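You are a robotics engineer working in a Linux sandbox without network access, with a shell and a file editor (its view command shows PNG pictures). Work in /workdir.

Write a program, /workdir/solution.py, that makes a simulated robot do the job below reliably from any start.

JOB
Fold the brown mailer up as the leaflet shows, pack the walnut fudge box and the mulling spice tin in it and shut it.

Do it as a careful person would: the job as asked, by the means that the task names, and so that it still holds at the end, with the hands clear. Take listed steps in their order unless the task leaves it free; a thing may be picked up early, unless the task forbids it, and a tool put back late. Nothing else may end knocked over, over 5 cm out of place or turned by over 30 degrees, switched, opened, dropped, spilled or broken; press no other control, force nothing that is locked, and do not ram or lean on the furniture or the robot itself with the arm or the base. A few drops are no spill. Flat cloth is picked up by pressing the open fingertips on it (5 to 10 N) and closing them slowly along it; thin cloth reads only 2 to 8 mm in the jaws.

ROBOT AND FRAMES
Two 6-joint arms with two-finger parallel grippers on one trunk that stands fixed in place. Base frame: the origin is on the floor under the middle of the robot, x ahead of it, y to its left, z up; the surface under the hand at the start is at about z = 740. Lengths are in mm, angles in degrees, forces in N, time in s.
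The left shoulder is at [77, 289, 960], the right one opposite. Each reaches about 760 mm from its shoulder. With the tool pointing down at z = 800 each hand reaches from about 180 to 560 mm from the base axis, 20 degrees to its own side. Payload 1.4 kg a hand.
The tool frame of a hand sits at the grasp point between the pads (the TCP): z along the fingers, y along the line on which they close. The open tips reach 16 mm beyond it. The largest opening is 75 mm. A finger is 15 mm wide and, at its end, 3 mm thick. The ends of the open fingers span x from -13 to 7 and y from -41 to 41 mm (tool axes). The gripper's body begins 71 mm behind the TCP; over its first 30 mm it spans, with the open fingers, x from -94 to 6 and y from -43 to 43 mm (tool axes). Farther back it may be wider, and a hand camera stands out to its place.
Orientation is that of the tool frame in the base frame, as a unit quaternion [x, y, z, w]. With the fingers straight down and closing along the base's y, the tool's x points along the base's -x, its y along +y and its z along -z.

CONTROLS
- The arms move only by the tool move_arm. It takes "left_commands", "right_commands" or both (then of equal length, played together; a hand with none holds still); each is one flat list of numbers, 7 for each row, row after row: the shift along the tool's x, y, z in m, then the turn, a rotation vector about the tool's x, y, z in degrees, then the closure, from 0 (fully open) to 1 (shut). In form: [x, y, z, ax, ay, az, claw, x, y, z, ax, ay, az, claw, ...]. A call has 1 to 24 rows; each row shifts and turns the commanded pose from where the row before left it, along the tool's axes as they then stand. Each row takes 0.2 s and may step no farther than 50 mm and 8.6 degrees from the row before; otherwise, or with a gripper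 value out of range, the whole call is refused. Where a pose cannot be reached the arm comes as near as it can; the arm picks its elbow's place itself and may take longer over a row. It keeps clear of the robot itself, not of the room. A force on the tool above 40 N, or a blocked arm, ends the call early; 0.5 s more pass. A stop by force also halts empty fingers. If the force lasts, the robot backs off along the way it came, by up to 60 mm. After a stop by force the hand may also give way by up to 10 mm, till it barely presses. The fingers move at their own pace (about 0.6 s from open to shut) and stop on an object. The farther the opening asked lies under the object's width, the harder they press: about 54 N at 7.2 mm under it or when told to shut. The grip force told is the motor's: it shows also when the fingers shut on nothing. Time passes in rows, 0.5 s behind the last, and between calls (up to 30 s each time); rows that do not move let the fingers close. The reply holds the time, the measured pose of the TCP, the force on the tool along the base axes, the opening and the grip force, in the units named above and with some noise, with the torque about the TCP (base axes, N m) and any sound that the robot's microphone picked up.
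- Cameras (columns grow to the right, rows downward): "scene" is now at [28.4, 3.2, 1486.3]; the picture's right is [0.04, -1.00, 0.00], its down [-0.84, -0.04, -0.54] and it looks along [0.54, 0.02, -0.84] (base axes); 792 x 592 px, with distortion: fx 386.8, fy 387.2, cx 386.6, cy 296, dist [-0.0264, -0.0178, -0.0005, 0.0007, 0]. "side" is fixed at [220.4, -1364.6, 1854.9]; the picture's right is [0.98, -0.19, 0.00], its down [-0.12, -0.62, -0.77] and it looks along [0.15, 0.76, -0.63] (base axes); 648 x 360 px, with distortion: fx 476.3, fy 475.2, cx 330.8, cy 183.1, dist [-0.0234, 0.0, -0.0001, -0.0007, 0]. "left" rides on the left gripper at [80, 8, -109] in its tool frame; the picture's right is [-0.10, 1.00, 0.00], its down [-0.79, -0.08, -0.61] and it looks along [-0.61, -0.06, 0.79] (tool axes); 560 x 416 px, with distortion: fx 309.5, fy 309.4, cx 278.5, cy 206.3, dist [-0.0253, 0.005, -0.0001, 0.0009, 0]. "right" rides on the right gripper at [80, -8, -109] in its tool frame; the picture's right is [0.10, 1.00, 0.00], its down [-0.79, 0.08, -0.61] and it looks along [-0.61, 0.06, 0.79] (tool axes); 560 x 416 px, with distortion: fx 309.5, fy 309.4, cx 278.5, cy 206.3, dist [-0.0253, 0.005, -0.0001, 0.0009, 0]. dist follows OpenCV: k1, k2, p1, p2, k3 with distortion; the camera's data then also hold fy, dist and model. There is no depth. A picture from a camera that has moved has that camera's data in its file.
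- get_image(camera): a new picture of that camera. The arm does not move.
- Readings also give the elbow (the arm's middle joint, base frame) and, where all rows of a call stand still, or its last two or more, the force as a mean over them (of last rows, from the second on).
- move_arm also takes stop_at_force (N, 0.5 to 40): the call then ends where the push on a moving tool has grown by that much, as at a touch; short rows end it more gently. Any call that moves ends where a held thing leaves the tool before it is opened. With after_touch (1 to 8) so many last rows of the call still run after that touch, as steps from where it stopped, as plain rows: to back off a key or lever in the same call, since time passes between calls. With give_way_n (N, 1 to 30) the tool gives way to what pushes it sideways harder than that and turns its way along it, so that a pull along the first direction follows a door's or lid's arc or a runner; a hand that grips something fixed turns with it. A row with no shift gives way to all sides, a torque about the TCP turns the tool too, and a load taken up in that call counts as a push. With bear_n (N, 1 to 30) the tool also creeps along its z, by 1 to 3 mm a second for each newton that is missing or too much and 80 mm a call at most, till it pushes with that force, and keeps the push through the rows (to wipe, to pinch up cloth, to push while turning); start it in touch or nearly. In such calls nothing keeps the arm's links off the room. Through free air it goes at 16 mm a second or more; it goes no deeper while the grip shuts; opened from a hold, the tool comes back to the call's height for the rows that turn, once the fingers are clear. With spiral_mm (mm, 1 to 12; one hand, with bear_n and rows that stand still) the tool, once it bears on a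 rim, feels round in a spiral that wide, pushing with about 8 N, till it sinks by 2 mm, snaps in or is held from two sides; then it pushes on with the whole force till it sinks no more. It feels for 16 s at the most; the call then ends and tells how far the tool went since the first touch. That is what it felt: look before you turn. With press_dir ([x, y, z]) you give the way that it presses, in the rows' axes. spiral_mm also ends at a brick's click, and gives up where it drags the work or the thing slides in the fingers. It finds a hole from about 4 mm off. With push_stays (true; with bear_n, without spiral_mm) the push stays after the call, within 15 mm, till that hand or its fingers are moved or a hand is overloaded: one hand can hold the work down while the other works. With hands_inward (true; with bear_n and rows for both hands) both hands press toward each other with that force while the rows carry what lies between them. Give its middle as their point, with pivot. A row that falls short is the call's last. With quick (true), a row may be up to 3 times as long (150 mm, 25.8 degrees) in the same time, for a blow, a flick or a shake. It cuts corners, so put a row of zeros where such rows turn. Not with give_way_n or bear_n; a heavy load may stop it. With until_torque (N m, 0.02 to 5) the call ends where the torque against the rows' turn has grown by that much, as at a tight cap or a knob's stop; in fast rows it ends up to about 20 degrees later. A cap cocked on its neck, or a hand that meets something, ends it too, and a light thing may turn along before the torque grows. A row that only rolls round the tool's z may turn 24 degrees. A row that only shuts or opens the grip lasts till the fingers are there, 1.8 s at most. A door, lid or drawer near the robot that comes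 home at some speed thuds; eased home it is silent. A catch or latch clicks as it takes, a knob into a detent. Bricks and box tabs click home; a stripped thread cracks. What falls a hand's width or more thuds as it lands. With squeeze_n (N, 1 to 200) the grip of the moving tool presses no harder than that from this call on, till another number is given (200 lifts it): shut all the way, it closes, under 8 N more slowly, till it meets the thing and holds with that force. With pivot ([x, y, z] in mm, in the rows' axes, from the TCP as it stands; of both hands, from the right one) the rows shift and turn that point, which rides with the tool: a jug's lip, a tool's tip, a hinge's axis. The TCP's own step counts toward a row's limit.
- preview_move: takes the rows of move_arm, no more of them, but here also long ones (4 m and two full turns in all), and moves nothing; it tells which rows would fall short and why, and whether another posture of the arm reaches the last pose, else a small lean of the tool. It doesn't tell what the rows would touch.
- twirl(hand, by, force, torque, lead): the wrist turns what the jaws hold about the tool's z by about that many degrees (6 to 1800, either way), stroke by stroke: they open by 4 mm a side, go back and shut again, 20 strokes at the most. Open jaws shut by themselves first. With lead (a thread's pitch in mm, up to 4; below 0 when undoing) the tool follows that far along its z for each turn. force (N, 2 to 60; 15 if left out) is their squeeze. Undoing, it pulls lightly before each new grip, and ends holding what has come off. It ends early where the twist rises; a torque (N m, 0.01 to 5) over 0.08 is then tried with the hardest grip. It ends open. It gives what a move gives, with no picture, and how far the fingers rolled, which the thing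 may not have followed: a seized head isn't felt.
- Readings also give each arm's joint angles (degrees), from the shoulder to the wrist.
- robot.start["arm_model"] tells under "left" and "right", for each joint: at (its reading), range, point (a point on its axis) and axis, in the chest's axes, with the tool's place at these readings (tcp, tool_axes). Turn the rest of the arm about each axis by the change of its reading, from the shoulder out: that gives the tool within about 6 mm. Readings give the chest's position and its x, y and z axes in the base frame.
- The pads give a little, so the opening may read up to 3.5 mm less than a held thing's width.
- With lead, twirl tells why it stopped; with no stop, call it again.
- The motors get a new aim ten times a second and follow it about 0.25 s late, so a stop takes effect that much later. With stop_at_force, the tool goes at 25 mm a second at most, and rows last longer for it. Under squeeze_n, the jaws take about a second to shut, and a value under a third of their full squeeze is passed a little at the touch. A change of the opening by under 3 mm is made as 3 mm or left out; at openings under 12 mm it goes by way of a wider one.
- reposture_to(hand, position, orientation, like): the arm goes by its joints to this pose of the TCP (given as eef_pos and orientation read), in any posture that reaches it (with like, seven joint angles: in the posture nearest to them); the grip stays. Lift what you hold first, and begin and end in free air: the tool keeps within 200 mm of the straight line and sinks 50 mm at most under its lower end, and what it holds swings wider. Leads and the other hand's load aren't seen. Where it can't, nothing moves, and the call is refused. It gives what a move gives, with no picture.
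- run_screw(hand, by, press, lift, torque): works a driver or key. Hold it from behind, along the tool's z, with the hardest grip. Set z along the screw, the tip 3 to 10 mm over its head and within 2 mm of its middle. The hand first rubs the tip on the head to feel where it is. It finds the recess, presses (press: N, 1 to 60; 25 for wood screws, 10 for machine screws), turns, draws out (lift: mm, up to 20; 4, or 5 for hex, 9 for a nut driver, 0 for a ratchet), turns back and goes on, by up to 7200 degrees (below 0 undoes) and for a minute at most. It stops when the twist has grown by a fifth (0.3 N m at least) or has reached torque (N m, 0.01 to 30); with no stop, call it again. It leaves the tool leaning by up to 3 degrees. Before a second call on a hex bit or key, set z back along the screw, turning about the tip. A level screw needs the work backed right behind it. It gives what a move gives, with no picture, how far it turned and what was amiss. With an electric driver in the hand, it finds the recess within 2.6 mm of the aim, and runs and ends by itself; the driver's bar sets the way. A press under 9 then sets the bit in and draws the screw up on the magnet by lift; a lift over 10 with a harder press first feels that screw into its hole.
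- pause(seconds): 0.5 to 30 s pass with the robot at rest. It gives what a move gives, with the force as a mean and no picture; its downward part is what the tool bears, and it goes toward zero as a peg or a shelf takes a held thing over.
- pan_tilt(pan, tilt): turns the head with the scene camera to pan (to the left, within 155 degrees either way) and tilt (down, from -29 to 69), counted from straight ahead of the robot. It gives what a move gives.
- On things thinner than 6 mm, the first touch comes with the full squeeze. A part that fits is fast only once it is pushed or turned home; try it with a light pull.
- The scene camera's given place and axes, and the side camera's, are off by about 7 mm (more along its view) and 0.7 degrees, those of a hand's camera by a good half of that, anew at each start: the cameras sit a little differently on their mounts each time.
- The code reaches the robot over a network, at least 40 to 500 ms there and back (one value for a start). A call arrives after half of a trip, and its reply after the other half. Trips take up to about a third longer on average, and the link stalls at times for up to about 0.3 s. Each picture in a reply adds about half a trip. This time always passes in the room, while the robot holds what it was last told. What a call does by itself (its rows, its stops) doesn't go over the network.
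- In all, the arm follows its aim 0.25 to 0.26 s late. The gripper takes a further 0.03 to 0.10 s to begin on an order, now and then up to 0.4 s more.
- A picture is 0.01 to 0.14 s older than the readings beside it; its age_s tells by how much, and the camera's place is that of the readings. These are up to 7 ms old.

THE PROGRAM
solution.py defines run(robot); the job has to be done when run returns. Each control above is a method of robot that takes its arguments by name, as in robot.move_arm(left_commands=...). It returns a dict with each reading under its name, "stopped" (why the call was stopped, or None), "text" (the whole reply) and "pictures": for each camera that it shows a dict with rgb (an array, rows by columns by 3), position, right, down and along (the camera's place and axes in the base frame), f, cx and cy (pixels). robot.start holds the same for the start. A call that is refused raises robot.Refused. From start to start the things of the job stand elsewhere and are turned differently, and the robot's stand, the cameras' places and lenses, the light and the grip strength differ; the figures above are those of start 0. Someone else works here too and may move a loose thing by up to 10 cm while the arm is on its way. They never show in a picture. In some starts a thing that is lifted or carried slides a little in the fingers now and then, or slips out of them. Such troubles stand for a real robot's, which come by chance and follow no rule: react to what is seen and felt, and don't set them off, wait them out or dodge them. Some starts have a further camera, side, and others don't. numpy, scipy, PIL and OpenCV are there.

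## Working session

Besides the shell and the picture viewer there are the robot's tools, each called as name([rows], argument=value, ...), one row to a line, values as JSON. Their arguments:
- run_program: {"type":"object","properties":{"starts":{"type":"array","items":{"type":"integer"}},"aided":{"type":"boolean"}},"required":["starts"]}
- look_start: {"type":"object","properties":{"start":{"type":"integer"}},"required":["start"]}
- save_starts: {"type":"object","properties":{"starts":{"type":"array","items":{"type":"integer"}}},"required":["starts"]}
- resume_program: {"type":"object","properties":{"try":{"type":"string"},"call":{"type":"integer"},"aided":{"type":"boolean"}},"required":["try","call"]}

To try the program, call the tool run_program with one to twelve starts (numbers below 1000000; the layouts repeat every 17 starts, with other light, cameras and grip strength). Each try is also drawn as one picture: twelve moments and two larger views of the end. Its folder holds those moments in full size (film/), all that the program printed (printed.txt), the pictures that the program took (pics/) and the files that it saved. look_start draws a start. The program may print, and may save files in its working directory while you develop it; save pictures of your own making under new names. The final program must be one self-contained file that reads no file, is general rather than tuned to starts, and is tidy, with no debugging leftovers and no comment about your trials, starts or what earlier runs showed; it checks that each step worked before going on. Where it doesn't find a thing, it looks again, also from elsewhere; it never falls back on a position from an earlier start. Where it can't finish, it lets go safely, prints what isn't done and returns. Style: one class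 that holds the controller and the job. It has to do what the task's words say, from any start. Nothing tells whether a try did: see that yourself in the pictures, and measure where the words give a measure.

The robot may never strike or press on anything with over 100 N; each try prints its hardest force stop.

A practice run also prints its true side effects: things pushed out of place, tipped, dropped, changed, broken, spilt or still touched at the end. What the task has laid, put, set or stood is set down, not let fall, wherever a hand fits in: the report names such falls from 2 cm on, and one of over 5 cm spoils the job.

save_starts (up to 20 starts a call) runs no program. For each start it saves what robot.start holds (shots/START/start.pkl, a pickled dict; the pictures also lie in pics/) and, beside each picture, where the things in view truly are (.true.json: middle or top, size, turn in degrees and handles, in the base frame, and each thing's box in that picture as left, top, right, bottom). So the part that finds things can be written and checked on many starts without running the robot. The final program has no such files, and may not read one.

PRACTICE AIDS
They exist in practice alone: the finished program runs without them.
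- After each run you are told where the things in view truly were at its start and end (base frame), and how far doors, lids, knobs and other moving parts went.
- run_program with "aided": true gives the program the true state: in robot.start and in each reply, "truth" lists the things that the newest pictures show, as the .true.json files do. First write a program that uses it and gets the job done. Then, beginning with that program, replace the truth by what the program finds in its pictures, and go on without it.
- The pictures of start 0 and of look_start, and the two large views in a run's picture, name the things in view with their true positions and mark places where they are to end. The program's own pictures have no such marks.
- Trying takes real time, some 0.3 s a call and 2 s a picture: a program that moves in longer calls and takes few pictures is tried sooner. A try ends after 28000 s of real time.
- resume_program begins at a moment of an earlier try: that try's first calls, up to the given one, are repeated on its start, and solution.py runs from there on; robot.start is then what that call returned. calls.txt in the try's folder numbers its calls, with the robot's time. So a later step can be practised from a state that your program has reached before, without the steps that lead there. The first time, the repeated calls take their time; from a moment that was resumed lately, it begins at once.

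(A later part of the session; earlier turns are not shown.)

```bash
cd /workdir && cat src/0_head.py src/1_arm.py
```

```text
"""Fold a one-piece mailer with two arms, pack two things in it and shut it.

Lengths are in mm and angles in degrees. The mailer's frame has its origin on the table under
the middle of its floor, with u toward the lid, v to the left and z up.
"""
import re
from collections import namedtuple

import cv2
import numpy as np
from scipy.ndimage import gaussian_filter, map_coordinates
from scipy.optimize import least_squares
from scipy.spatial.transform import Rotation

LEFT, RIGHT = 1, -1
NAME = {LEFT: 'left', RIGHT: 'right'}
TABLE = 740.0
CARD = 3.0

# The arms: the joints that move, their stiffness (N m/rad), flex (deg/N m) and play (deg).
JOINTS = [0, 1, 3, 4, 5, 6]
STIFFNESS = np.array([350, 420, 300, 18, 17, 15.])
FLEX = np.array([0, .02, .08, .2, .1, .06])
PLAY = np.array([0, 0, 0, .14, .1, .1])
STRAIGHT = 24.0  # the elbow's angle is kept above this, well short of a stretched arm
OPEN = 75.0
TIP = np.array([0, 0, 16.])
# A finger's cross sections in the tool's frame: z, least x, greatest x, thickness.
FINGER = np.array([(-50, -90, 6, 28), (-35, -50, 6, 18), (-20, -35, 6, 10), (0, -15, 6, 5), (16, -2, 5.5, 2.5)])
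# The hand's outermost points in the tool's frame: open fingertips, body and camera.
HULL = np.array([(x, y * side, z) for x, y, z in ((0, 41, 16), (6, 52, -66), (-94, 52, -52), (91, 19, -98))
                 for side in (1, -1)], float)
# What is calibrated for each arm, with its spread: joint zeros, the base's shift and tilt,
# the camera's shift and turn on its mount, and a common scale.
SPREAD = np.array([4] * 6 + [15] * 3 + [.3] * 2 + [4, 4, 6] + [.5] * 3 + [.003])
TYPICAL = np.array([0] * 9 + [-.1, -.8] + [0] * 6 + [.005])

# The left half of the flat blank's outline, from the front wall round to the tuck flap.
OUTLINE = [(-110.5, 0), (-112, 5), (-116, 9), (-121.5, 10.5), (-121.5, 95), (-118, 95), (-118, 124),
           (-103.5, 148.3), (-66, 148.3), (-62, 144.5), (-62, 95), (-59.5, 98), (-59.5, 161), (-56, 161),
           (-56, 168), (-54.5, 227), (54.5, 227), (56, 168), (56, 161), (59.5, 161), (59.5, 98), (62, 95),
           (62, 144.5), (66, 148.3), (103.5, 148.3), (118, 124), (118, 95), (121.5, 95), (124, 87),
           (127, 98), (133, 108.5), (143, 120), (156, 131), (172, 140), (212, 140), (228, 87), (236, 87),
           (236, 82), (277, 82), (287, 77), (291.5, 67), (291.5, 0)]

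# The panels of the left half as they lie flat: parent, a point of the crease, its axis, corners.
PANELS = {
    'floor': (None, None, None, [(-59, 98), (59, 98)]),
    'front': ('floor', (-59, 0), (0, 1), [(-121.5, 95), (-59, 95)]),
    'back': ('floor', (59, 0), (0, -1), [(59, 95), (121.5, 95)]),
    'lid': ('back', (122, 0), (0, -1), [(122, 87), (236, 87)]),
    'tuck': ('lid', (236, 0), (0, -1), [(236, 82), (277, 82), (287, 77), (291.5, 67)]),
    'front ear': ('front', (0, 95), (1, 0), [(-118, 95), (-118, 124), (-103.5, 148.3), (-62, 148.3), (-62, 95)]),
    'back ear': ('back', (0, 95), (1, 0), [(62, 95), (62, 148.3), (103.5, 148.3), (118, 124), (118, 95)]),
    'outer': ('floor', (0, 98.2), (1, 0), [(-59.5, 98), (-59.5, 161), (59.5, 161), (59.5, 98)]),
    'top': ('outer', (0, 161.3), (1, 0), [(-56, 161.3), (-56, 168.6), (56, 168.6), (56, 161.3)]),
    'inner': ('top', (0, 168.6), (1, 0), [(-56, 168.6), (-54.5, 227), (54.5, 227), (56, 168.6)]),
    'wing': ('lid', (0, 87), (1, 0), [(124, 87), (127, 98), (133, 108.5), (143, 120), (156, 131), (172, 140),
                                      (212, 140), (228, 87)]),
}
WHOLE = ('floor', 'front', 'back', 'lid', 'tuck')

# The things to pack, each with the hand that is nearer to it: name, length, width, height.
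Thing = namedtuple('Thing', 'name length width height')
THINGS = {LEFT: Thing('walnut fudge box', 110, 52, 20), RIGHT: Thing('mulling spice tin', 85, 50, 18)}

# A waypoint of a hand: its true pose, the jaws' opening, and the force that it is to bear.
Key = namedtuple('Key', 'pose width force', defaults=(None, (0, 0, 0)))


class Stuck(Exception):
    """A step that cannot be done or did not work."""


def unit(v):
    return np.asarray(v, float) / np.linalg.norm(v)


def turn(vector):
    """The rotation matrix of a rotation vector given in degrees."""
    return cv2.Rodrigues(np.radians(np.asarray(vector, float)))[0]


def turn_of(matrix):
    """The rotation vector, in degrees, of a rotation matrix."""
    if np.trace(matrix) < 2.99:
        return np.degrees(cv2.Rodrigues(np.ascontiguousarray(matrix))[0].ravel())
    return np.degrees((matrix - matrix.T)[[2, 0, 1], [1, 2, 0]] / 2)


def rx(angle):
    return turn([angle, 0, 0])


def ry(angle):
    return turn([0, angle, 0])


def rz(angle):
    return turn([0, 0, angle])


def pose(point, axes=np.eye(3)):
    matrix = np.eye(4)
    matrix[:3, :3], matrix[:3, 3] = axes, point
    return matrix


def inverse(matrix):
    return pose(-matrix[:3, :3].T @ matrix[:3, 3], matrix[:3, :3].T)


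def place(matrix, points):
    return np.asarray(points, float) @ matrix[:3, :3].T + matrix[:3, 3]


def twist(six):
    """The pose of a shift and a rotation vector."""
    return pose(six[:3], turn(six[3:]))


def twist_of(matrix):
    return np.r_[matrix[:3, 3], turn_of(matrix[:3, :3])]


def nearest_rotation(matrix):
    u, _, vt = np.linalg.svd(matrix)
    return u @ vt


def wrench(force, lever=(0, 0, 0)):
    """A force (N) with its moment (N mm) about the middle of the fingertips."""
    return np.asarray(force, float) if len(force) == 6 else np.r_[force, np.cross(lever, force)]


def raised(matrix, height):
    return pose([0, 0, height]) @ matrix


def panel_frames(folds):
    """For each (panel, side) the pose that takes its flat corners to where the folds put them."""
    frames = {('floor', 0): np.eye(4)}
    for name, (parent, point, axis, _) in list(PANELS.items())[1:]:
        for side in (0,) if name in WHOLE else (LEFT, RIGHT):
            crease = np.array([point[0], point[1] * side, CARD / 2])
            spin = turn(np.array([axis[0] * side, axis[1], 0]) * folds.get((name, side), 0))
            frames[name, side] = frames[parent, 0 if parent in WHOLE else side] @ pose(crease - spin @ crease, spin)
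    return frames


def panel_corners(name, side):
    corners = np.array(PANELS[name][3], float)
    return corners * [1, side] if side else np.vstack([corners, corners[::-1] * [1, -1]])


def finger_surface(width):
    """Points on both fingers, in the tool's frame."""
    z = np.arange(-40., 16.5)
    low, high, thick = (np.interp(z, FINGER[:, 0], FINGER[:, k]) for k in (1, 2, 3))
    return np.vstack([np.c_[low + share * (high - low), side * (width / 2 + out * thick), z]
                      for share in (0, .5, 1) for out in (0, 1) for side in (1, -1)])


def within(corners, points):
    """Which points lie inside a convex polygon."""
    edges, offsets = np.roll(corners, -1, 0) - corners, points[:, None, :2] - corners
    sides = edges[:, 0] * offsets[..., 1] - edges[:, 1] * offsets[..., 0]
    return (sides >= 0).all(1) | (sides <= 0).all(1)


DOWN = np.diag([-1., 1, -1])


class MailerJob:
    """The controller of the two arms and the job that they do."""

    def __init__(self, robot):
        self.robot = robot
        self.reply = robot.start
        self.model, self.mount, self.error = {}, {}, {}
        self.command, self.key, self.joints, self.trim = {}, {}, {}, {}
        chest = np.array([0, 0, robot.start['chest position'][2]])
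        for hand, name in NAME.items():
            arm = robot.start['arm_model'][name]
            self.model[hand] = dict(
                at=np.array(arm['at'], float)[JOINTS], range=np.array(arm['range'], float)[JOINTS],
                point=np.array(arm['point'], float)[JOINTS] + chest,
                axis=[unit(arm['axis'][j]) for j in JOINTS],
                tool=pose(arm['tcp'] + chest, nearest_rotation(np.array(arm['tool_axes']).T)))
            self.mount[hand] = inverse(self.reading(hand)) @ self.given_pose(robot.start['pictures'][name])
            self.error[hand] = TYPICAL.copy()
            self.rebase(hand)
        self.scene_fix = np.eye(4)
        self.box, self.things, self.folds = None, {}, {}
        self.heard, self.slipped = '', False

    # ---------------------------------------------------------------- kinematics

    def chain(self, hand, q):
        """The tool's pose as the motors would read it, with the joints' places and axes."""
        arm, matrix, points, axes = self.model[hand], np.eye(4), [], []
        for point, axis, angle in zip(arm['point'], arm['axis'], q - arm['at']):
            points.append(place(matrix, point))
            axes.append(matrix[:3, :3] @ axis)
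            spin = turn(axis * angle)
            matrix = matrix @ pose(point - spin @ point, spin)
        return matrix @ arm['tool'], np.array(points), np.array(axes)

    def torques(self, hand, q, force):
        """The joints' torques (N m) from the arm's weight and from a force on the fingertips."""
        tool, points, axes = self.chain(hand, q)
        middles = [*(points[1:4] + points[2:5]) / 2, points[5], place(tool, [-35, 0, -95])]
        weights = -9.81 * np.array([0, 1.2, 1., .45, .35, .75])
        beyond = np.cumsum(weights[::-1])[::-1]
        moments = np.cumsum((np.vstack([points[0], middles]) * weights[:, None])[::-1], 0)[::-1]
        levers = moments - points * beyond[:, None]
        weight = axes[:, 0] * levers[:, 1] - axes[:, 1] * levers[:, 0]
        load = wrench(force)
        return weight / 1000, (np.cross(axes, place(tool, TIP) - points) @ load[:3] + axes @ load[3:]) / 1000

    def sag(self, hand, q, force=(0, 0, 0)):
        """How far the links lie from the motors' angles under their load."""
        torque = sum(self.torques(hand, q, force))
        return FLEX * torque + PLAY * np.tanh(torque / .05)

    def base(self, hand, error):
        shoulder = self.model[hand]['point'][1] * [0, 0, 1]
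        return pose(shoulder + error[6:9], turn([*error[9:11], 0])) @ pose(-shoulder)

    def true_pose(self, hand, q, force=(0, 0, 0)):
        error = self.error[hand]
        return self.base(hand, error) @ self.chain(hand, q + error[:6] + self.sag(hand, q, force))[0]

    def solve(self, hand, goal, q):
        """The joint angles near q at which the motors read the goal, and how far they miss it."""
        weight, limits = np.array([1, 1, 1, 3.5, 3.5, 3.5]), self.model[hand]['range']
        for _ in range(60):
            tool, points, axes = self.chain(hand, q)
            miss = np.r_[goal[:3, 3] - tool[:3, 3], turn_of(goal[:3, :3] @ tool[:3, :3].T)] * weight
            if np.linalg.norm(miss) < .03:
                break
            jacobian = np.vstack([np.radians(np.cross(axes, tool[:3, 3] - points)).T, axes.T]) * weight[:, None]
            step = np.linalg.solve(jacobian.T @ jacobian + .008 * np.eye(6), jacobian.T @ miss)
            q = np.clip(q + step * min(1, 20 / np.abs(step).max()), limits[:, 0] - 12, limits[:, 1] + 12)
        return q, np.linalg.norm(miss)

    def motors_for(self, hand, goal, q=None, force=(0, 0, 0)):
        """The motor angles that truly bring the tool to the goal, and their least room to a limit."""
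        error, limits = self.error[hand], self.model[hand]['range']
        q = np.array([20, 30, 90, 50, 90, 0.]) if q is None else q
        links, miss = self.solve(hand, inverse(self.base(hand, error)) @ goal, q + error[:6])
        q = links - error[:6]
        q = q - self.sag(hand, q, force)
        room = min((q - limits[:, 0]).min(), (limits[:, 1] - q).min(), q[2] - STRAIGHT)
        return q, room if miss < .5 else -99

    def reaches(self, hand, goals, room):
        return all(self.motors_for(hand, goal)[1] > room for goal in goals)

    def reading(self, hand):
        name = NAME[hand]
        return pose(self.reply[name + '_eef_pos'], Rotation.from_quat(self.reply[name + '_orientation']).as_matrix())

    def motors(self, hand):
        return self.solve(hand, self.reading(hand), np.array(self.reply[NAME[hand] + '_joint angles'])[JOINTS])[0]

    def where(self, hand):
        """Where the tool truly is."""
        return self.true_pose(hand, self.motors(hand), self.key[hand].force)

    def felt(self, hand):
        return np.array(self.reply[NAME[hand] + '_ft_force'])

    def opening(self, hand):
        return self.reply[NAME[hand] + '_width']

    # ---------------------------------------------------------------- motion

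    def rebase(self, hand):
        """Go on from where the hand has got to."""
        self.command[hand], self.joints[hand], self.trim[hand] = self.reading(hand), self.motors(hand), np.zeros(6)
        width = self.key[hand].width if hand in self.key else self.opening(hand)
        self.key[hand] = Key(self.true_pose(hand, self.joints[hand]), width)

    def play(self, rows, **options):
        """Send each hand through its rows, each a waypoint with the motor angles that reach it.

        Card that slips from between the jaws does not end the move, but is noted in self.slipped."""
        count, done, self.slipped = max(map(len, rows.values())), 0, False
        while done < count:
            commands = {}
            for hand, path in rows.items():
                numbers = []
                for key, q in (path + path[-1:] * count)[done:min(done + 24, count)]:
                    give = np.degrees(self.torques(hand, q, key.force)[1] / STIFFNESS)
                    limits = self.model[hand]['range']
                    aim = self.chain(hand, np.clip(q - give + self.trim[hand], limits[:, 0] + .3, limits[:, 1] - .3))[0]
                    step = twist_of(inverse(self.command[hand]) @ aim)
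                    step /= max(1, np.linalg.norm(step[:3]) / 49, np.linalg.norm(step[3:]) / 8.4)
                    numbers += [*step[:3] / 1000, *step[3:], np.clip(1 - key.width / OPEN, 0, 1)]
                    self.command[hand], self.key[hand], self.joints[hand] = self.command[hand] @ twist(step), key, q
                commands[NAME[hand] + '_commands'] = [float(number) for number in numbers]
            self.reply = self.robot.move_arm(**commands, **options)
            text = self.reply['text']
            self.heard += ''.join(re.findall(r'heard: (.*)', text))
            if 'left the tool' in text:
                self.slipped, done = True, done + int(re.search(r'in row (\d+)', text)[1])
                count = max(count, done + 3)
                rows = {hand: rows.get(hand, [(self.key[hand], self.joints[hand])]) for hand in NAME}
                self.command = {hand: self.reading(hand) for hand in NAME}
            elif self.reply['stopped'] or 'out of reach' in text:
                for hand in NAME if self.reply['stopped'] else rows:
                    self.rebase(hand)
                raise Stuck(f"a move was cut short ({self.reply['stopped'] or 'out of reach'})")
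            else:
                done += 24

    def rows(self, hand, keys, step, by_joints):
        """Cut the way through the waypoints into rows of about the given length."""
        path, last, q = [], self.key[hand], self.joints[hand]
        for key in keys if isinstance(keys, list) else [keys]:
            key = key if isinstance(key, Key) else Key(key)
            key = key._replace(width=last.width if key.width is None else key.width, force=wrench(key.force))
            start, (end, room) = q, self.motors_for(hand, key.pose, q, key.force)
            if room < 0 and by_joints:
                end, room = self.motors_for(hand, key.pose, None, key.force)
            if room < 0:
                raise Stuck(f'the {NAME[hand]} hand cannot reach {np.round(key.pose[:3, 3])} {np.round(end)}')
            ends = place(last.pose, TIP), place(key.pose, TIP)
            lowest = min(place(at, HULL)[:, 2].min() for at in (last.pose, key.pose)) - 8
            spin = turn_of(last.pose[:3, :3].T @ key.pose[:3, :3])
            needs = [np.linalg.norm(ends[1] - ends[0]) / step, np.linalg.norm(spin) / min(6, step * .7),
                     np.abs(end - start).max() / 5 * by_joints, np.linalg.norm((key.force - wrench(last.force))[:3]) / 8, 1]
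            for share in np.linspace(0, 1, int(np.ceil(max(needs) - 1e-6)) + 1)[1:]:
                force = (1 - share) * wrench(last.force) + share * key.force
                if by_joints:
                    q = start + share * (end - start)
                    while place(self.true_pose(hand, q), HULL)[:, 2].min() < lowest:
                        q[1] -= .5
                    goal = self.true_pose(hand, q)
                else:
                    axes = last.pose[:3, :3] @ turn(spin * share)
                    goal = pose(ends[0] + share * (ends[1] - ends[0]) - axes @ TIP, axes)
                q, room = self.motors_for(hand, goal, q, force)
                if room < 0:
                    raise Stuck(f'the {NAME[hand]} hand cannot reach {np.round(goal[:3, 3])} {np.round(q)}')
                path.append((Key(goal, last.width + share * (key.width - last.width), force), q))
            last = key
        return path

    def move(self, ways, step=8, by_joints=False, **options):
        """Move the hands through their waypoints, in straight lines unless by_joints is set."""
        self.play({hand: self.rows(hand, keys, step, by_joints) for hand, keys in ways.items()}, **options)

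    def travel(self, ways):
        for hand in ways:
            self.trim[hand] = np.zeros(6)
        self.move(ways, 35, by_joints=True)

    def hold(self, hands, rows=2, width=None, **options):
        """Stand still for some rows, with the jaws going to the given opening."""
        keys = {hand: self.key[hand] if width is None else self.key[hand]._replace(width=width) for hand in hands}
        self.play({hand: [(key, self.joints[hand])] * rows for hand, key in keys.items()}, **options)

    def settle(self, hands):
        """Make up for what the joints trail their command by."""
        for hand in hands:
            self.trim[hand] = np.clip(self.trim[hand] + self.joints[hand] - self.motors(hand), -3, 3)
        self.hold(hands, 1)

    def park(self, hands=(LEFT, RIGHT), width=None):
        self.travel({hand: Key(pose([280, 430 * hand, 960], DOWN), width) for hand in hands})

    def spot(self, side, point, axes=DOWN, tip=TIP):
        """The tool's pose with its tip at a point of the mailer, given for the left side."""
        mirror = np.diag([1., side, 1])
        axes = mirror @ axes @ mirror
        return self.box @ pose(mirror @ point - axes @ (mirror @ tip), axes)

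    def against(self, side, panel, folds, point, axes, away, gap=0., force=0., width=0.):
        """The waypoint at which the fingers, drawn from a point in the direction away, just touch a panel's outside.

        The panel, the folds, the point and the directions are given for the left side."""
        key = (panel, 0 if panel in WHOLE else LEFT)
        frame = panel_frames({(name, 0 if name in WHOLE else LEFT): angle for name, angle in folds.items()})[key]
        surface = place(inverse(frame) @ pose(point - axes @ TIP, axes), finger_surface(width))
        way, shift = frame[:3, :3].T @ unit(away), 60.
        while shift > -60:
            moved = surface + way * shift
            if (moved[within(panel_corners(*key), moved), 2] > 0).any():
                break
            shift -= .25 if shift < 20 else 1
        goal = self.spot(side, point + unit(away) * (shift + gap), axes)
        return Key(goal, width, self.box[:3, :3] @ (unit(away) * [1, side, 1]) * force)
```

```bash
cd /workdir && cat src/7_lid.py dev/e30.py dev/harness.py dev/mk.sh
```

```text
    # ---------------------------------------------------------------- packing and shutting

    def top_key(self, hand, lift=0., down=0., forward=0.):
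        """The waypoint with one fingertip on a side wall's top, and the other just outside that wall."""
        return self.fork_key(hand, -10, 94.5, 66 + lift, 36, 8, 9, (-forward, 0, down))

    def hold_top(self, hand):
        self.travel({hand: [pose([0, 60 * hand, 0]) @ self.top_key(hand, 60).pose, self.top_key(hand, 12)]})
        self.settle([hand])
        self.move({hand: [self.top_key(hand, 1), self.top_key(hand, -.5, 16)]}, 4)
        self.dbg('top', [hand])

    def leave_top(self, hand):
        self.move({hand: self.top_key(hand, 4)}, 5)
        self.move({hand: pose([0, 70 * hand, 0]) @ self.top_key(hand, 50).pose}, 25)

    def pack(self, hand, height):
        """Set the hand's thing down in the middle of the mailer, on whatever is that high there.

        Its front edge comes down first, because the wrist has to lean away from the upright lid."""
        half = THINGS[hand].width / 2
        tilted = self.box @ pose([12 - half, 0, height], ry(-15)) @ pose([half, 0, 0])
        _, grip, goal = max(((*self.grip_for(hand, [self.things[hand], at], flip), at) for at, flip in
                             ((tilted @ pose([0, 0, 0], rz(flip - 90 * hand)), flip) for flip in (0, 180))),
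                            key=lambda entry: entry[0])
        self.pick({hand: grip})

        def key(back, aside, lift):
            return self.box @ pose([-back, aside * hand, lift]) @ inverse(self.box) @ goal @ grip

        self.travel({hand: [raised(self.key[hand].pose, 60), key(35, 170, 95 - height), key(25, 0, 85 - height)]})
        self.move({hand: [key(9, 0, 35), key(2, 0, 10)]}, 12)
        self.settle([hand])
        self.move({hand: key(0, 0, -1)}, 4)
        self.dbg('set', [hand])
        self.hold([hand], 3, THINGS[hand].width + 7)
        self.dbg('open', [hand])
        self.move({hand: [key(5, 0, 20), key(20, 0, 80 - height), key(35, 150, 110 - height)]}, 18)

    def wing_key(self, hand, angle, gap=0., push=0.):
        """The waypoint with the shut fingers against a wing's outside, near its end."""
        folds = dict(back=90, wing=angle)
        frame = panel_frames({('back', 0): 90, ('wing', LEFT): angle})['wing', LEFT]
        swing = np.interp(angle, [0, 160], [0, 45])
        axes = rz(swing) @ rx(-60) @ rz(-5) @ DOWN
        return self.against(hand, 'wing', folds, place(frame, [172, 130, 0]), axes, -frame[:3, 2], gap,
                            push * (1 + angle / 75))

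    def fold_wing(self, hand):
        """Sweep a wing round almost to the lid, so that it stays square to it."""
        start = self.wing_key(hand, -10, 10)
        outside = start._replace(pose=self.box @ pose([0, 40 * hand, 10]) @ inverse(self.box) @ start.pose)
        self.travel({hand: [outside._replace(pose=pose([-70, 40 * hand, 0]) @ outside.pose), outside]})
        self.move({hand: [start] + [self.wing_key(hand, angle, push=1.7) for angle in range(10, 161, 10)]}, 11)
        self.dbg('wing', [hand])
        self.robot.pause(seconds=5)
        self.dbg('dwelt', [hand])
        loose = [self.wing_key(hand, angle, (160 - angle) / 10) for angle in range(145, 69, -15)]
        self.move({hand: loose + [self.box @ pose([0, 60 * hand, 20]) @ inverse(self.box) @ loose[-1].pose]}, 15)
        self.dbg('loose', [hand])

    def tuck_key(self, hand, lid, tuck, gap=0., push=0., radius=35):
        """The waypoint with the shut fingers against the tuck flap's outside."""
        folds = dict(back=90, lid=lid, tuck=tuck)
        frame = panel_frames({(name, 0): angle for name, angle in folds.items()})['tuck', 0]
        swing, lean = (np.interp(lid + tuck, [0, 60, 150], angles) for angles in ([-3, 0, 22], [50, 30, 25]))
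        axes = ry(-swing) @ rx(-lean) @ rz(-90) @ DOWN
        return self.against(hand, 'tuck', folds, place(frame, [236 + radius, -35, 0]), axes, -frame[:3, 2], gap, push)

    def tuck_in(self, hand):
        """Swing the lid down, fold the tuck flap over the front wall, and draw it up and over into the mailer."""
        def key(lid, tuck, gap=0.):
            return self.tuck_key(hand, lid, tuck, gap, 3.2 + tuck / 23 if tuck else .8 + lid / 95)

        self.hold_top(-hand)
        start = self.tuck_key(hand, 0, 0, 10)
        self.travel({hand: [start._replace(pose=pose([-40, 150 * hand, 30]) @ start.pose), raised(start.pose, 32)]})
        self.move({hand: [start] + [key(lid, 0) for lid in range(10, 51, 10)]}, 14)
        self.dbg('lid50')
        self.move({hand: [key(lid, 0) for lid in (60, 70, 80, 88)]}, 14)
        self.dbg('lid88')
        self.move({hand: [key(88, 28), key(86, 51), key(83, 67)]}, 6)
        self.dbg('over')
        self.move({hand: [key(80, 76), key(75, 85), key(65, 95), key(55, 102)],
                   -hand: self.top_key(-hand, -.5, 18, 4)}, 6)
        self.dbg('up')
        self.move({hand: key(55, 109)}, 3)
        self.settle([hand])
        self.dbg('in')
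        self.move({hand: [key(62, 109), key(69, 104)]}, 4)
        self.dbg('down')
        self.move({hand: [self.tuck_key(hand, 69, 92, 2), self.tuck_key(hand, 69, 90, 15)], -hand: self.top_key(-hand, -.5, 14)}, 4)
        self.dbg('loose')

    def press_lid(self, hand):
        def key(lid, gap=0., force=0.):
            frame = panel_frames({('back', 0): 90, ('lid', 0): lid})['lid', 0]
            touch = self.against(hand, 'lid', dict(back=90, lid=lid), place(frame, [218, 10, 0]),
                                 rx(-25) @ rz(-90) @ DOWN, -frame[:3, 2], gap)
            return touch._replace(force=(0, 0, force))

        self.move({hand: [raised(self.key[hand].pose, 65), key(60, 12)]}, 20)
        self.move({hand: [key(68), key(76, 0, 3), key(84, 0, 5), key(90, -1, 12)]}, 6)
        self.dbg('shut')
        self.leave_top(-hand)
        self.robot.pause(seconds=8)
        self.dbg('dwelt', [hand])
        self.move({hand: [key(90, 2), key(90, 12)]}, 4)
        self.move({hand: key(90, 70)}, 20)
def run(robot):
    j=Dev(robot,STATE)
    try: job(j)
    except Stuck as e: print('STUCK',e); j.dbg('stuck')
    j.dump()
def job(j):
    j.look(); j.box=j.true_box(); j.true_things(); j.folds['front',0]=89
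    j.travel({RIGHT:j.spot(RIGHT,[-15,94,110],ry(-28)@DOWN)}); j.seat_top(RIGHT); j.park(); j.look(); j.angles('seated'); j.box=j.true_box()
    j.pack(LEFT,3); j.park([LEFT]); j.look(); j.items('fudge'); j.box=j.true_box(); j.pack(RIGHT,23); j.park(); j.look(); j.items('both'); j.angles(); j.box=j.true_box(); j.mark('packed')
    for h in NAME:
        j.steady(-h); j.fold_wing(h); j.park([h]); j.let_go(-h); j.look(); j.angles('free'); j.box=j.true_box()
    j.park(); j.mark('wings')
    j.tuck_in(LEFT); j.mark('tucked'); j.press_lid(LEFT); j.park(); j.look(); j.angles('end'); j.robot.pause(seconds=10); j.look(); j.angles('end')


# ======================================================================== DEV
import pickle, base64, time, zlib
np.set_printoptions(precision=1, suppress=True, linewidth=170)
class Spy:
    def __init__(s, robot, n=0):
        s.t=0; s.r=robot; s.start=robot.start; s.n=n; s.truth={}; s.seen=[]; s.Refused=robot.Refused; s.note(robot.start)
    def note(s,r):
        for t in r.get('truth') or []: s.truth[t['name'].replace('brown mailer ','')]=t
        s.seen=[t['name'].replace('brown mailer ','') for t in r.get('truth') or []]; s.t=r.get('time_s',getattr(s,'t',0))
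    def __getattr__(s,name):
        def call(**kw):
            r=getattr(s.r,name)(**kw); s.n+=1; s.note(r)
            odd=[l for l in r['text'].split('\n') if l and not any(l.startswith(x) for x in ('time_s','left_','right_','chest','head','left joints','right joints'))]
            if odd and name!='get_image': print('  [%d]'%s.n,' | '.join(odd)[:300])
            return r
        return call
class Dev(MailerJob):
    def __init__(s, robot, state=None):
        s.pics=[]
        if state is None: MailerJob.__init__(s, Spy(robot))
        else:
            d=pickle.loads(zlib.decompress(base64.b64decode(state))); s.robot=Spy(robot,d.pop('_n')); s.robot.truth={**d.pop('_truth'),**s.robot.truth}; s.things={}; s.heard=''; s.folds={}; s.__dict__.update(d); s.key={h:Key(*k) for h,k in s.key.items()}; s.reply=robot.start
    def mark(s,name):
        s.hold([LEFT],1)
        d={k:v for k,v in s.__dict__.items() if k not in('robot','reply','pics') and not k.startswith('dbg')}; d['key']={h:tuple(k) for h,k in s.key.items()}; d['_n']=s.robot.n; d['_truth']=s.robot.truth
        open(f'state_{name}.txt','w').write(base64.b64encode(zlib.compress(pickle.dumps(d))).decode()); print(f'== {name}: call {s.robot.n} t={s.robot.t} cpu={time.process_time():.0f}')
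    def look(s,hand=None):
        p=MailerJob.look(s,hand); s.pics.append({**{k:v for k,v in p.items() if k!='smooth'},'n':s.robot.n,'hand':hand,'box':s.box,'truth':dict(s.robot.truth),'seen':s.robot.seen,'tools':{h:(s.where(h),s.opening(h)) for h in NAME},'q':{h:s.motors(h) for h in NAME}}); return p
    def dump(s): pickle.dump(s.pics,open('pics.pkl','wb'))
    def show(s,h,tag=''):
        W=inverse(s.box)@s.where(h); K=inverse(s.box)@s.key[h].pose
        print(f'{s.robot.n} {tag} {NAME[h][0]} tip',place(W,TIP),'err',place(W,TIP)-place(K,TIP),'rot',turn_of(W[:3,:3]@K[:3,:3].T),'F',s.felt(h),'w',s.opening(h),'g',s.reply[NAME[h]+'_grasp_force'])
    def angles(s,tag=''):
        ab=lambda n:''.join(w[0] for w in n.split()) if ' ' in n else n
        m=s.robot.truth.get('brown mailer')
        if 'back wall' not in s.robot.seen:
            w=[place(inverse(s.true_box()),s.robot.truth[n]['centre']) for n in ('left back ear','right back ear','left lid wing','right lid wing') if n in s.robot.seen]
            tag+=' (bw~%s)'%[round(np.degrees(np.arctan2(p[2]-1.5,p[0]-59))) for p in w]
        print(f'{s.robot.n} {tag} box',m['centre'],m['yaw'],m['tilt'],' '.join(f"{ab(n)}={t['now']:.0f}" for n,t in sorted(s.robot.truth.items()) if 'now' in t and n in s.robot.seen and abs(t['now'])>=.5))
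    def true_box(s):
        if type(s.robot.r).__name__=='Fake' and s.box is not None: return s.box
        m=s.robot.truth['brown mailer']; return pose([m['centre'][0],m['centre'][1],TABLE],rz(m['yaw']+90))
    def true_things(s):
        for h,t in THINGS.items():
            m=s.robot.truth[t.name]; s.things[h]=pose([*m['centre'][:2],TABLE],rz(m['yaw']))
    def items(s,tag=''): print(tag,[(s.robot.truth[t.name]['centre'],s.robot.truth[t.name]['yaw'],s.robot.truth[t.name]['tilt']) for t in THINGS.values()])
    def dbg(s,tag,hands=(LEFT,RIGHT)):
        s.angles(tag); B=inverse(s.true_box())
        print('    ',' '.join(f"{NAME[h][0]} "+'/'.join(str(np.round(place(B@s.where(h),[5,k*(s.opening(h)/2+1.2),16]),1).tolist()) for k in ((1,-1) if s.opening(h)>8 else (0,)))+f" F{s.felt(h).round().astype(int).tolist()} w{s.opening(h):.0f} g{s.reply[NAME[h]+'_grasp_force']:.0f}" for h in hands).replace(', ',','))
#!/bin/bash
# usage: mk.sh experiment.py [state file]
cd /workdir; cat src/[0-8]*.py dev/harness.py > solution.py
if [ -n "$2" ]; then echo "STATE='$(cat $2)'" >> solution.py; else echo "STATE=None" >> solution.py; fi
cat $1 >> solution.py; cat src/[0-8]*.py dev/harness.py > dev/job.py; python3 -c "import ast;ast.parse(open('solution.py').read())"
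```

```bash
cd /workdir && cat src/2_see.py src/3_cal.py src/4_things.py
```

```text
    # ---------------------------------------------------------------- pictures

    @staticmethod
    def given_pose(picture):
        axes = np.column_stack([picture['right'], picture['down'], picture['along']])
        return pose(picture['position'], nearest_rotation(axes))

    def look(self, hand=None):
        """A picture from a hand's camera, or else the head's, with the camera's true pose."""
        name = NAME.get(hand, 'scene')
        picture = dict(self.robot.get_image(camera=name)['pictures'][name])
        if hand:
            picture['pose'] = self.where(hand) @ self.mount[hand] @ twist(self.error[hand][11:17])
        else:
            picture['pose'] = self.scene_fix @ self.given_pose(picture)
        picture['smooth'] = gaussian_filter(picture['rgb'].astype(np.float32), (.7, .7, 0))
        return picture

    @staticmethod
    def project(picture, points, camera=None):
        local = place(inverse(picture['pose'] if camera is None else camera), points)
        x, y = np.moveaxis(local[..., :2] / np.maximum(local[..., 2:], 1e-3), -1, 0)
        k1, k2, p1, p2 = picture.get('dist', [0] * 4)[:4]
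        r2 = np.minimum(x * x + y * y, 2.5)
        gain = 1 + k1 * r2 + k2 * r2 * r2
        column = (x * gain + 2 * p1 * x * y + p2 * (r2 + 2 * x * x)) * picture['f'] + picture['cx']
        row = (y * gain + p1 * (r2 + 2 * y * y) + 2 * p2 * x * y) * picture.get('fy', picture['f']) + picture['cy']
        return np.stack([column, row], -1)

    @staticmethod
    def blank_outline():
        half = np.array(OUTLINE, float)
        return np.vstack([half, (half * [1, -1])[-2:0:-1]])

    def outline_points(self):
        """Points along the flat blank's free edges, with their outward normals."""
        corners, points, normals = self.blank_outline(), [], []
        for a, b in zip(corners, np.roll(corners, -1, 0)):
            length = np.linalg.norm(b - a)
            for share in np.linspace(3, length - 3, max(2, int(length / 4))) / length if length >= 9 else []:
                u, v = a + share * (b - a)
                if not (55 < abs(u) < 63 and 95 < abs(v) < 152):
                    points.append([u, v, CARD])
                    normals.append([(a - b)[1] / length, (b - a)[0] / length, 0])
        return np.array(points), np.array(normals)

    def card_edges(self, picture, camera, points, normals, reach):
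        """Where brown gives way to the table near each point: pixels, their normals, and which count."""
        pixels = self.project(picture, points, camera)
        along = self.project(picture, points + np.cross(normals, [0, 0, 1]), camera) - pixels
        across = along[:, ::-1] * [1, -1] / (np.linalg.norm(along, axis=1)[:, None] + 1e-9)
        across *= np.sign((across * (self.project(picture, points + normals, camera) - pixels)).sum(1))[:, None]
        steps = np.arange(-reach - 4, reach + 4.1, .5)
        probes = pixels[:, None] + across[:, None] * steps[:, None]
        red, green, blue = (map_coordinates(picture['smooth'][..., k], [probes[..., 1], probes[..., 0]], order=1,
                                            mode='nearest') for k in range(3))
        light = (red + green + blue) / 3
        fall = (np.roll(red - blue, 2, 1) - np.roll(red - blue, -2, 1)) / (np.roll(light, 4, 1) + 25)
        fall[:, :8] = fall[:, -8:] = 0
        index, best = np.arange(len(points)), np.clip(fall.argmax(1), 8, len(steps) - 9)
        before, peak, after = (fall[index, best + k] for k in (-1, 0, 1))
        offset = steps[best] + np.clip(.25 * (before - after) / np.minimum(before - 2 * peak + after, -1e-6), -.5, .5)
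        size = picture['rgb'].shape[1::-1]
        good = (place(inverse(camera), points)[:, 2] > 20) & ((pixels > 4) & (pixels < np.array(size) - 5)).all(1)
        good &= (peak > .07) & (light[index, best + 8] > .35 * light[index, best - 6]) & (light[index, best - 6] > 25)
        return pixels + across * offset[:, None], across, good

    def sight_blank(self, picture, reaches=(36, 28, 20, 12, 6, 3, 3)):
        """The camera's pose in the flat blank's frame, the weight of that fit, and its count of edge points."""
        points, normals = self.outline_points()
        camera = inverse(self.box) @ picture['pose']
        for reach in reaches:
            edges, across, good = self.card_edges(picture, camera, points, normals, reach)

            def misses(x):
                pixels = self.project(picture, points[good], camera @ twist(x))
                return np.r_[((pixels - edges[good]) * across[good]).sum(1), x * np.repeat([.02, .07], 3)]

            fit = least_squares(misses, np.zeros(6), loss='cauchy', f_scale=max(.5, reach / 6))
            camera = camera @ twist(fit.x)
        slopes = np.column_stack([(misses(step) - misses(0 * step)) / 1e-3 for step in np.eye(6) * 1e-3])
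        spread = np.linalg.inv(slopes.T @ slopes) * 1.5 ** 2 + np.diag(np.repeat([.3, .09], 3) ** 2)
        matched = np.abs(fit.fun[:-6]) < 1
        return camera, np.linalg.cholesky(np.linalg.inv(spread)).T, matched.sum() * (matched.sum() > .6 * good.sum())

    # ---------------------------------------------------------------- calibration

    def viewpoints(self, hand, count):
        """Well spread postures from which the hand's camera sees the blank, in a short order."""
        random, found = np.random.default_rng(1), []
        while len(found) < 6 * count:
            axes = turn([*random.normal(0, 23, 2), 0]) @ rz(random.uniform(-150, 90) * hand) @ DOWN
            sight = axes @ self.mount[hand][:3, 2]
            target = place(self.box, [random.uniform(-20, 130), random.uniform(-40, 100) * hand, 0])
            camera = target - sight * random.uniform(200, 300)
            goal = pose(camera - axes @ self.mount[hand][:3, 3], axes)
            if sight[2] > -.65 or goal[2, 3] < TABLE + 85:
                continue
            q, room = self.motors_for(hand, goal)
            ahead = np.r_[self.chain(hand, q)[1][3:, 0], camera[0], goal[0, 3]]
            if room > 9 and q[2] > 42 and 225 < ahead.min() and ahead.max() < self.box[0, 3] + 260:
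                found.append((q, goal))
        chosen = [min(found, key=lambda view: view[1][2, 2])]
        while len(chosen) < count:
            chosen.append(max(found, key=lambda view: min(np.linalg.norm(view[0] - q) for q, _ in chosen)))
        order = [chosen.pop(0)]
        while chosen:
            order.append(chosen.pop(int(np.argmin([np.abs(q - order[-1][0]).max() for q, _ in chosen]))))
        return [q for q, _ in order]

    def see_fingertips(self, hand, pictures):
        """The pixels of the open fingers' ends, which stand dark against all that was seen."""
        light = gaussian_filter(np.max([picture['rgb'].mean(2) for picture in pictures], 0), .5)
        camera, found = self.mount[hand] @ twist(self.error[hand][11:17]), []
        for side in (1, -1):
            point = np.array([5.5, side * (OPEN / 2 + 1.3), 15.5])
            column, row = self.project(pictures[0], point, camera).astype(int) - [20, 25]
            window = cv2.resize(light[row:row + 45, column:column + 40], None, fx=4, fy=4)
            rows, columns = np.nonzero(window < (np.percentile(window, 2) + np.percentile(window, 70)) / 2)
            if len(rows) and rows.min() > 8:
                top = rows < rows.min() + 5
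                found.append((point, (np.array([columns[top].mean(), rows.min()]) - 1.5) / 4 + [column, row]))
        return found

    def fit_arm(self, hand, sights, tips=(), touches=()):
        """Fit the arm's errors to its sights of the blank and its fingertips, and to its touches."""
        sags = [self.sag(hand, sight['q']) for sight in sights]

        def misses(x):
            error = TYPICAL + x * SPREAD
            base, mount, out = self.base(hand, error), self.mount[hand] @ twist(error[11:17]), [x]
            for sight, sag in zip(sights, sags):
                seen = sight['box'] @ pose(sight['camera'][:3, 3] * (1 + error[17]), sight['camera'][:3, :3])
                camera = base @ self.chain(hand, sight['q'] + error[:6] + sag)[0] @ mount
                out.append(sight['weight'] @ twist_of(inverse(seen) @ camera))
            for point, pixel in tips:
                out.append((self.project(sights[0]['picture'], point, mount) - pixel) / .6)
            for q, height in touches:
                out.append([(place(base @ self.chain(hand, q + error[:6])[0], TIP)[2] - height) / .3])
            return np.concatenate(out)

        fit = least_squares(misses, (self.error[hand] - TYPICAL) / SPREAD, loss='cauchy' if touches else 'soft_l1',
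                            f_scale=2.5, max_nfev=8)
        self.error[hand] = TYPICAL + fit.x * SPREAD
        self.key[hand] = self.key[hand]._replace(pose=self.true_pose(hand, self.joints[hand]))
        return np.percentile(np.abs(fit.fun), 80)

    def calibrate(self, hand):
        """Learn where the hand and its camera truly are, with the flat blank as the gauge."""
        sights, touches, lags = [], [], []
        for q in self.viewpoints(hand, 12):
            self.travel({hand: [Key(self.true_pose(hand, q), OPEN)] * 2})
            picture = self.look(hand)
            lags.append((self.command[hand], self.reading(hand)))
            camera, weight, count = self.sight_blank(picture)
            if count > 50:
                sights.append(dict(q=self.motors(hand), box=self.box, camera=camera, weight=weight, picture=picture))
                self.fit_arm(hand, sights)
        if len(sights) < 6:
            raise Stuck(f'the {NAME[hand]} camera does not see the blank')
        slip = least_squares(lambda x: np.ravel([twist_of(inverse(read) @ twist(x) @ aim) * np.repeat([1, 3], 3)
                                                 for aim, read in lags]), np.zeros(6)).x
        self.command[hand] = twist(slip) @ self.command[hand]
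        tips = self.see_fingertips(hand, [sight['picture'] for sight in sights])
        self.fit_arm(hand, sights, tips)
        points = (0, 130), (20, 20), (-80, 50), (90, 70), (0, 195), (-25, 60), (170, 100), (-90, 115)
        goals = [pose(place(self.box, [u, v * hand, CARD + TIP[2]]), rz(-20 * hand) @ DOWN) for u, v in points]
        for goal in [goal for goal in goals if goal[0, 3] > 230 and self.reaches(hand, [raised(goal, 30), goal], 4)][:3]:
            self.travel({hand: [Key(raised(goal, 30), 0), raised(goal, 8)]})
            self.move({hand: [goal, Key(raised(goal, -1), force=(0, 0, 10))]}, 3)
            q = self.motors(hand)
            if self.felt(hand)[2] > 5:
                touches.append((q + self.sag(hand, q, self.felt(hand)), TABLE + CARD))
            self.move({hand: [goal, raised(goal, 30)]}, 15)
        miss = self.fit_arm(hand, sights, tips, touches)
        self.park([hand])
        self.dbg_cal = (sights, tips, touches, slip, miss)
        return miss < 2.5

    # ---------------------------------------------------------------- the things to pack

    def grip_for(self, hand, places, flip):
        """The tool's pose in a thing's frame that leaves the arm most room at all the thing's places."""
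        grips = []
        for lean in 0, -12, -24:
            axes = rz(flip) @ ry(lean) @ DOWN
            grip = pose([0, 0, 7 + abs(lean) / 8] - axes @ (TIP + [-2, 0, 0]), axes)
            room = min(self.motors_for(hand, raised(at @ grip, lift))[1] for at in places for lift in (0, 85))
            grips.append((min(room, 15) - abs(lean) / 10, grip))
        return max(grips, key=lambda entry: entry[0])

    def pick(self, grips):
        """Take each hand's thing off the table."""
        self.travel({hand: [Key(raised(self.things[hand] @ grip, 70), OPEN)] * 2 for hand, grip in grips.items()})
        self.move({hand: [raised(self.things[hand] @ grip, 25)] * 2 for hand, grip in grips.items()}, 15)
        self.settle(grips)
        self.move({hand: self.things[hand] @ grip for hand, grip in grips.items()}, 8)
        self.hold(grips, 4, 35, squeeze_n=8)
        self.move({hand: raised(self.key[hand].pose, 30) for hand in grips}, 10)

    def carry(self, goals):
        """Take each hand's thing and set it down at its goal."""
        grips = {}
        for hand, goal in list(goals.items()):
            choices = [(*self.grip_for(hand, [self.things[hand], at], flip), at)
                       for at in (goal, goal @ pose([0, 0, 0], rz(180))) for flip in (0, 180)]
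            _, grips[hand], goals[hand] = max(choices, key=lambda choice: choice[0])
        self.pick(grips)
        self.travel({hand: raised(goal @ grips[hand], 30) for hand, goal in goals.items()})
        self.move({hand: [raised(goal @ grips[hand], 6), goal @ grips[hand]] for hand, goal in goals.items()}, 6)
        self.hold(goals, 3, OPEN)
        self.move({hand: raised(self.key[hand].pose, 70) for hand in goals}, 25)
        self.things.update(goals)

    def slide(self, goal):
        """Slide and turn the blank to the goal, between two fingertips set in opposite notches of its outline."""
        way = [self.box @ twist(twist_of(inverse(self.box) @ goal) * share) for share in np.linspace(0, 1, 5)]

        def tool(hand, diagonal, swing, box, gap=0., lift=0.):
            axes = ry(-8) @ rz(-swing * hand) @ DOWN
            point = [hand * diagonal * (63 + gap), hand * (152 + gap), lift]
            return pose(place(box, point) - axes @ TIP, axes)

        def room(hand, diagonal, swing):
            tools = [tool(hand, diagonal, swing, box, 12, lift) for box in way[::4] for lift in (0, 55)]
            return min(min(self.motors_for(hand, at)[1], (place(at, HULL)[:, 0].min() - 165) / 2) for at in tools)

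        swings = {diagonal: {hand: max((0, 30, 60, 80), key=lambda swing: min(room(hand, diagonal, swing), 12))
                             for hand in NAME} for diagonal in (1, -1)}
        diagonal = max(swings, key=lambda side: min(room(hand, side, swings[side][hand]) for hand in NAME))

        def keys(*stages):
            return {hand: [Key(tool(hand, diagonal, swings[diagonal][hand], box, gap, lift), 0, (0, 0, force))
                           for box, gap, lift, force in stages] for hand in NAME}

        self.travel(keys((way[0], 12, 55, 0), (way[0], 12, 8, 0)))
        self.move(keys((way[0], 12, 0, 0), (way[0], 12, 0, 3), *((box, -5, 0, 3) for box in way)), 9)
        for hand in NAME: self.show(hand, 'drag')
        self.angles()
        self.move(keys((goal, -5, 1, 0)))
        self.settle(NAME)
        self.move(keys((goal, 8, 1, 0), (goal, 12, 55, 0)), 14)
        self.box = goal
```

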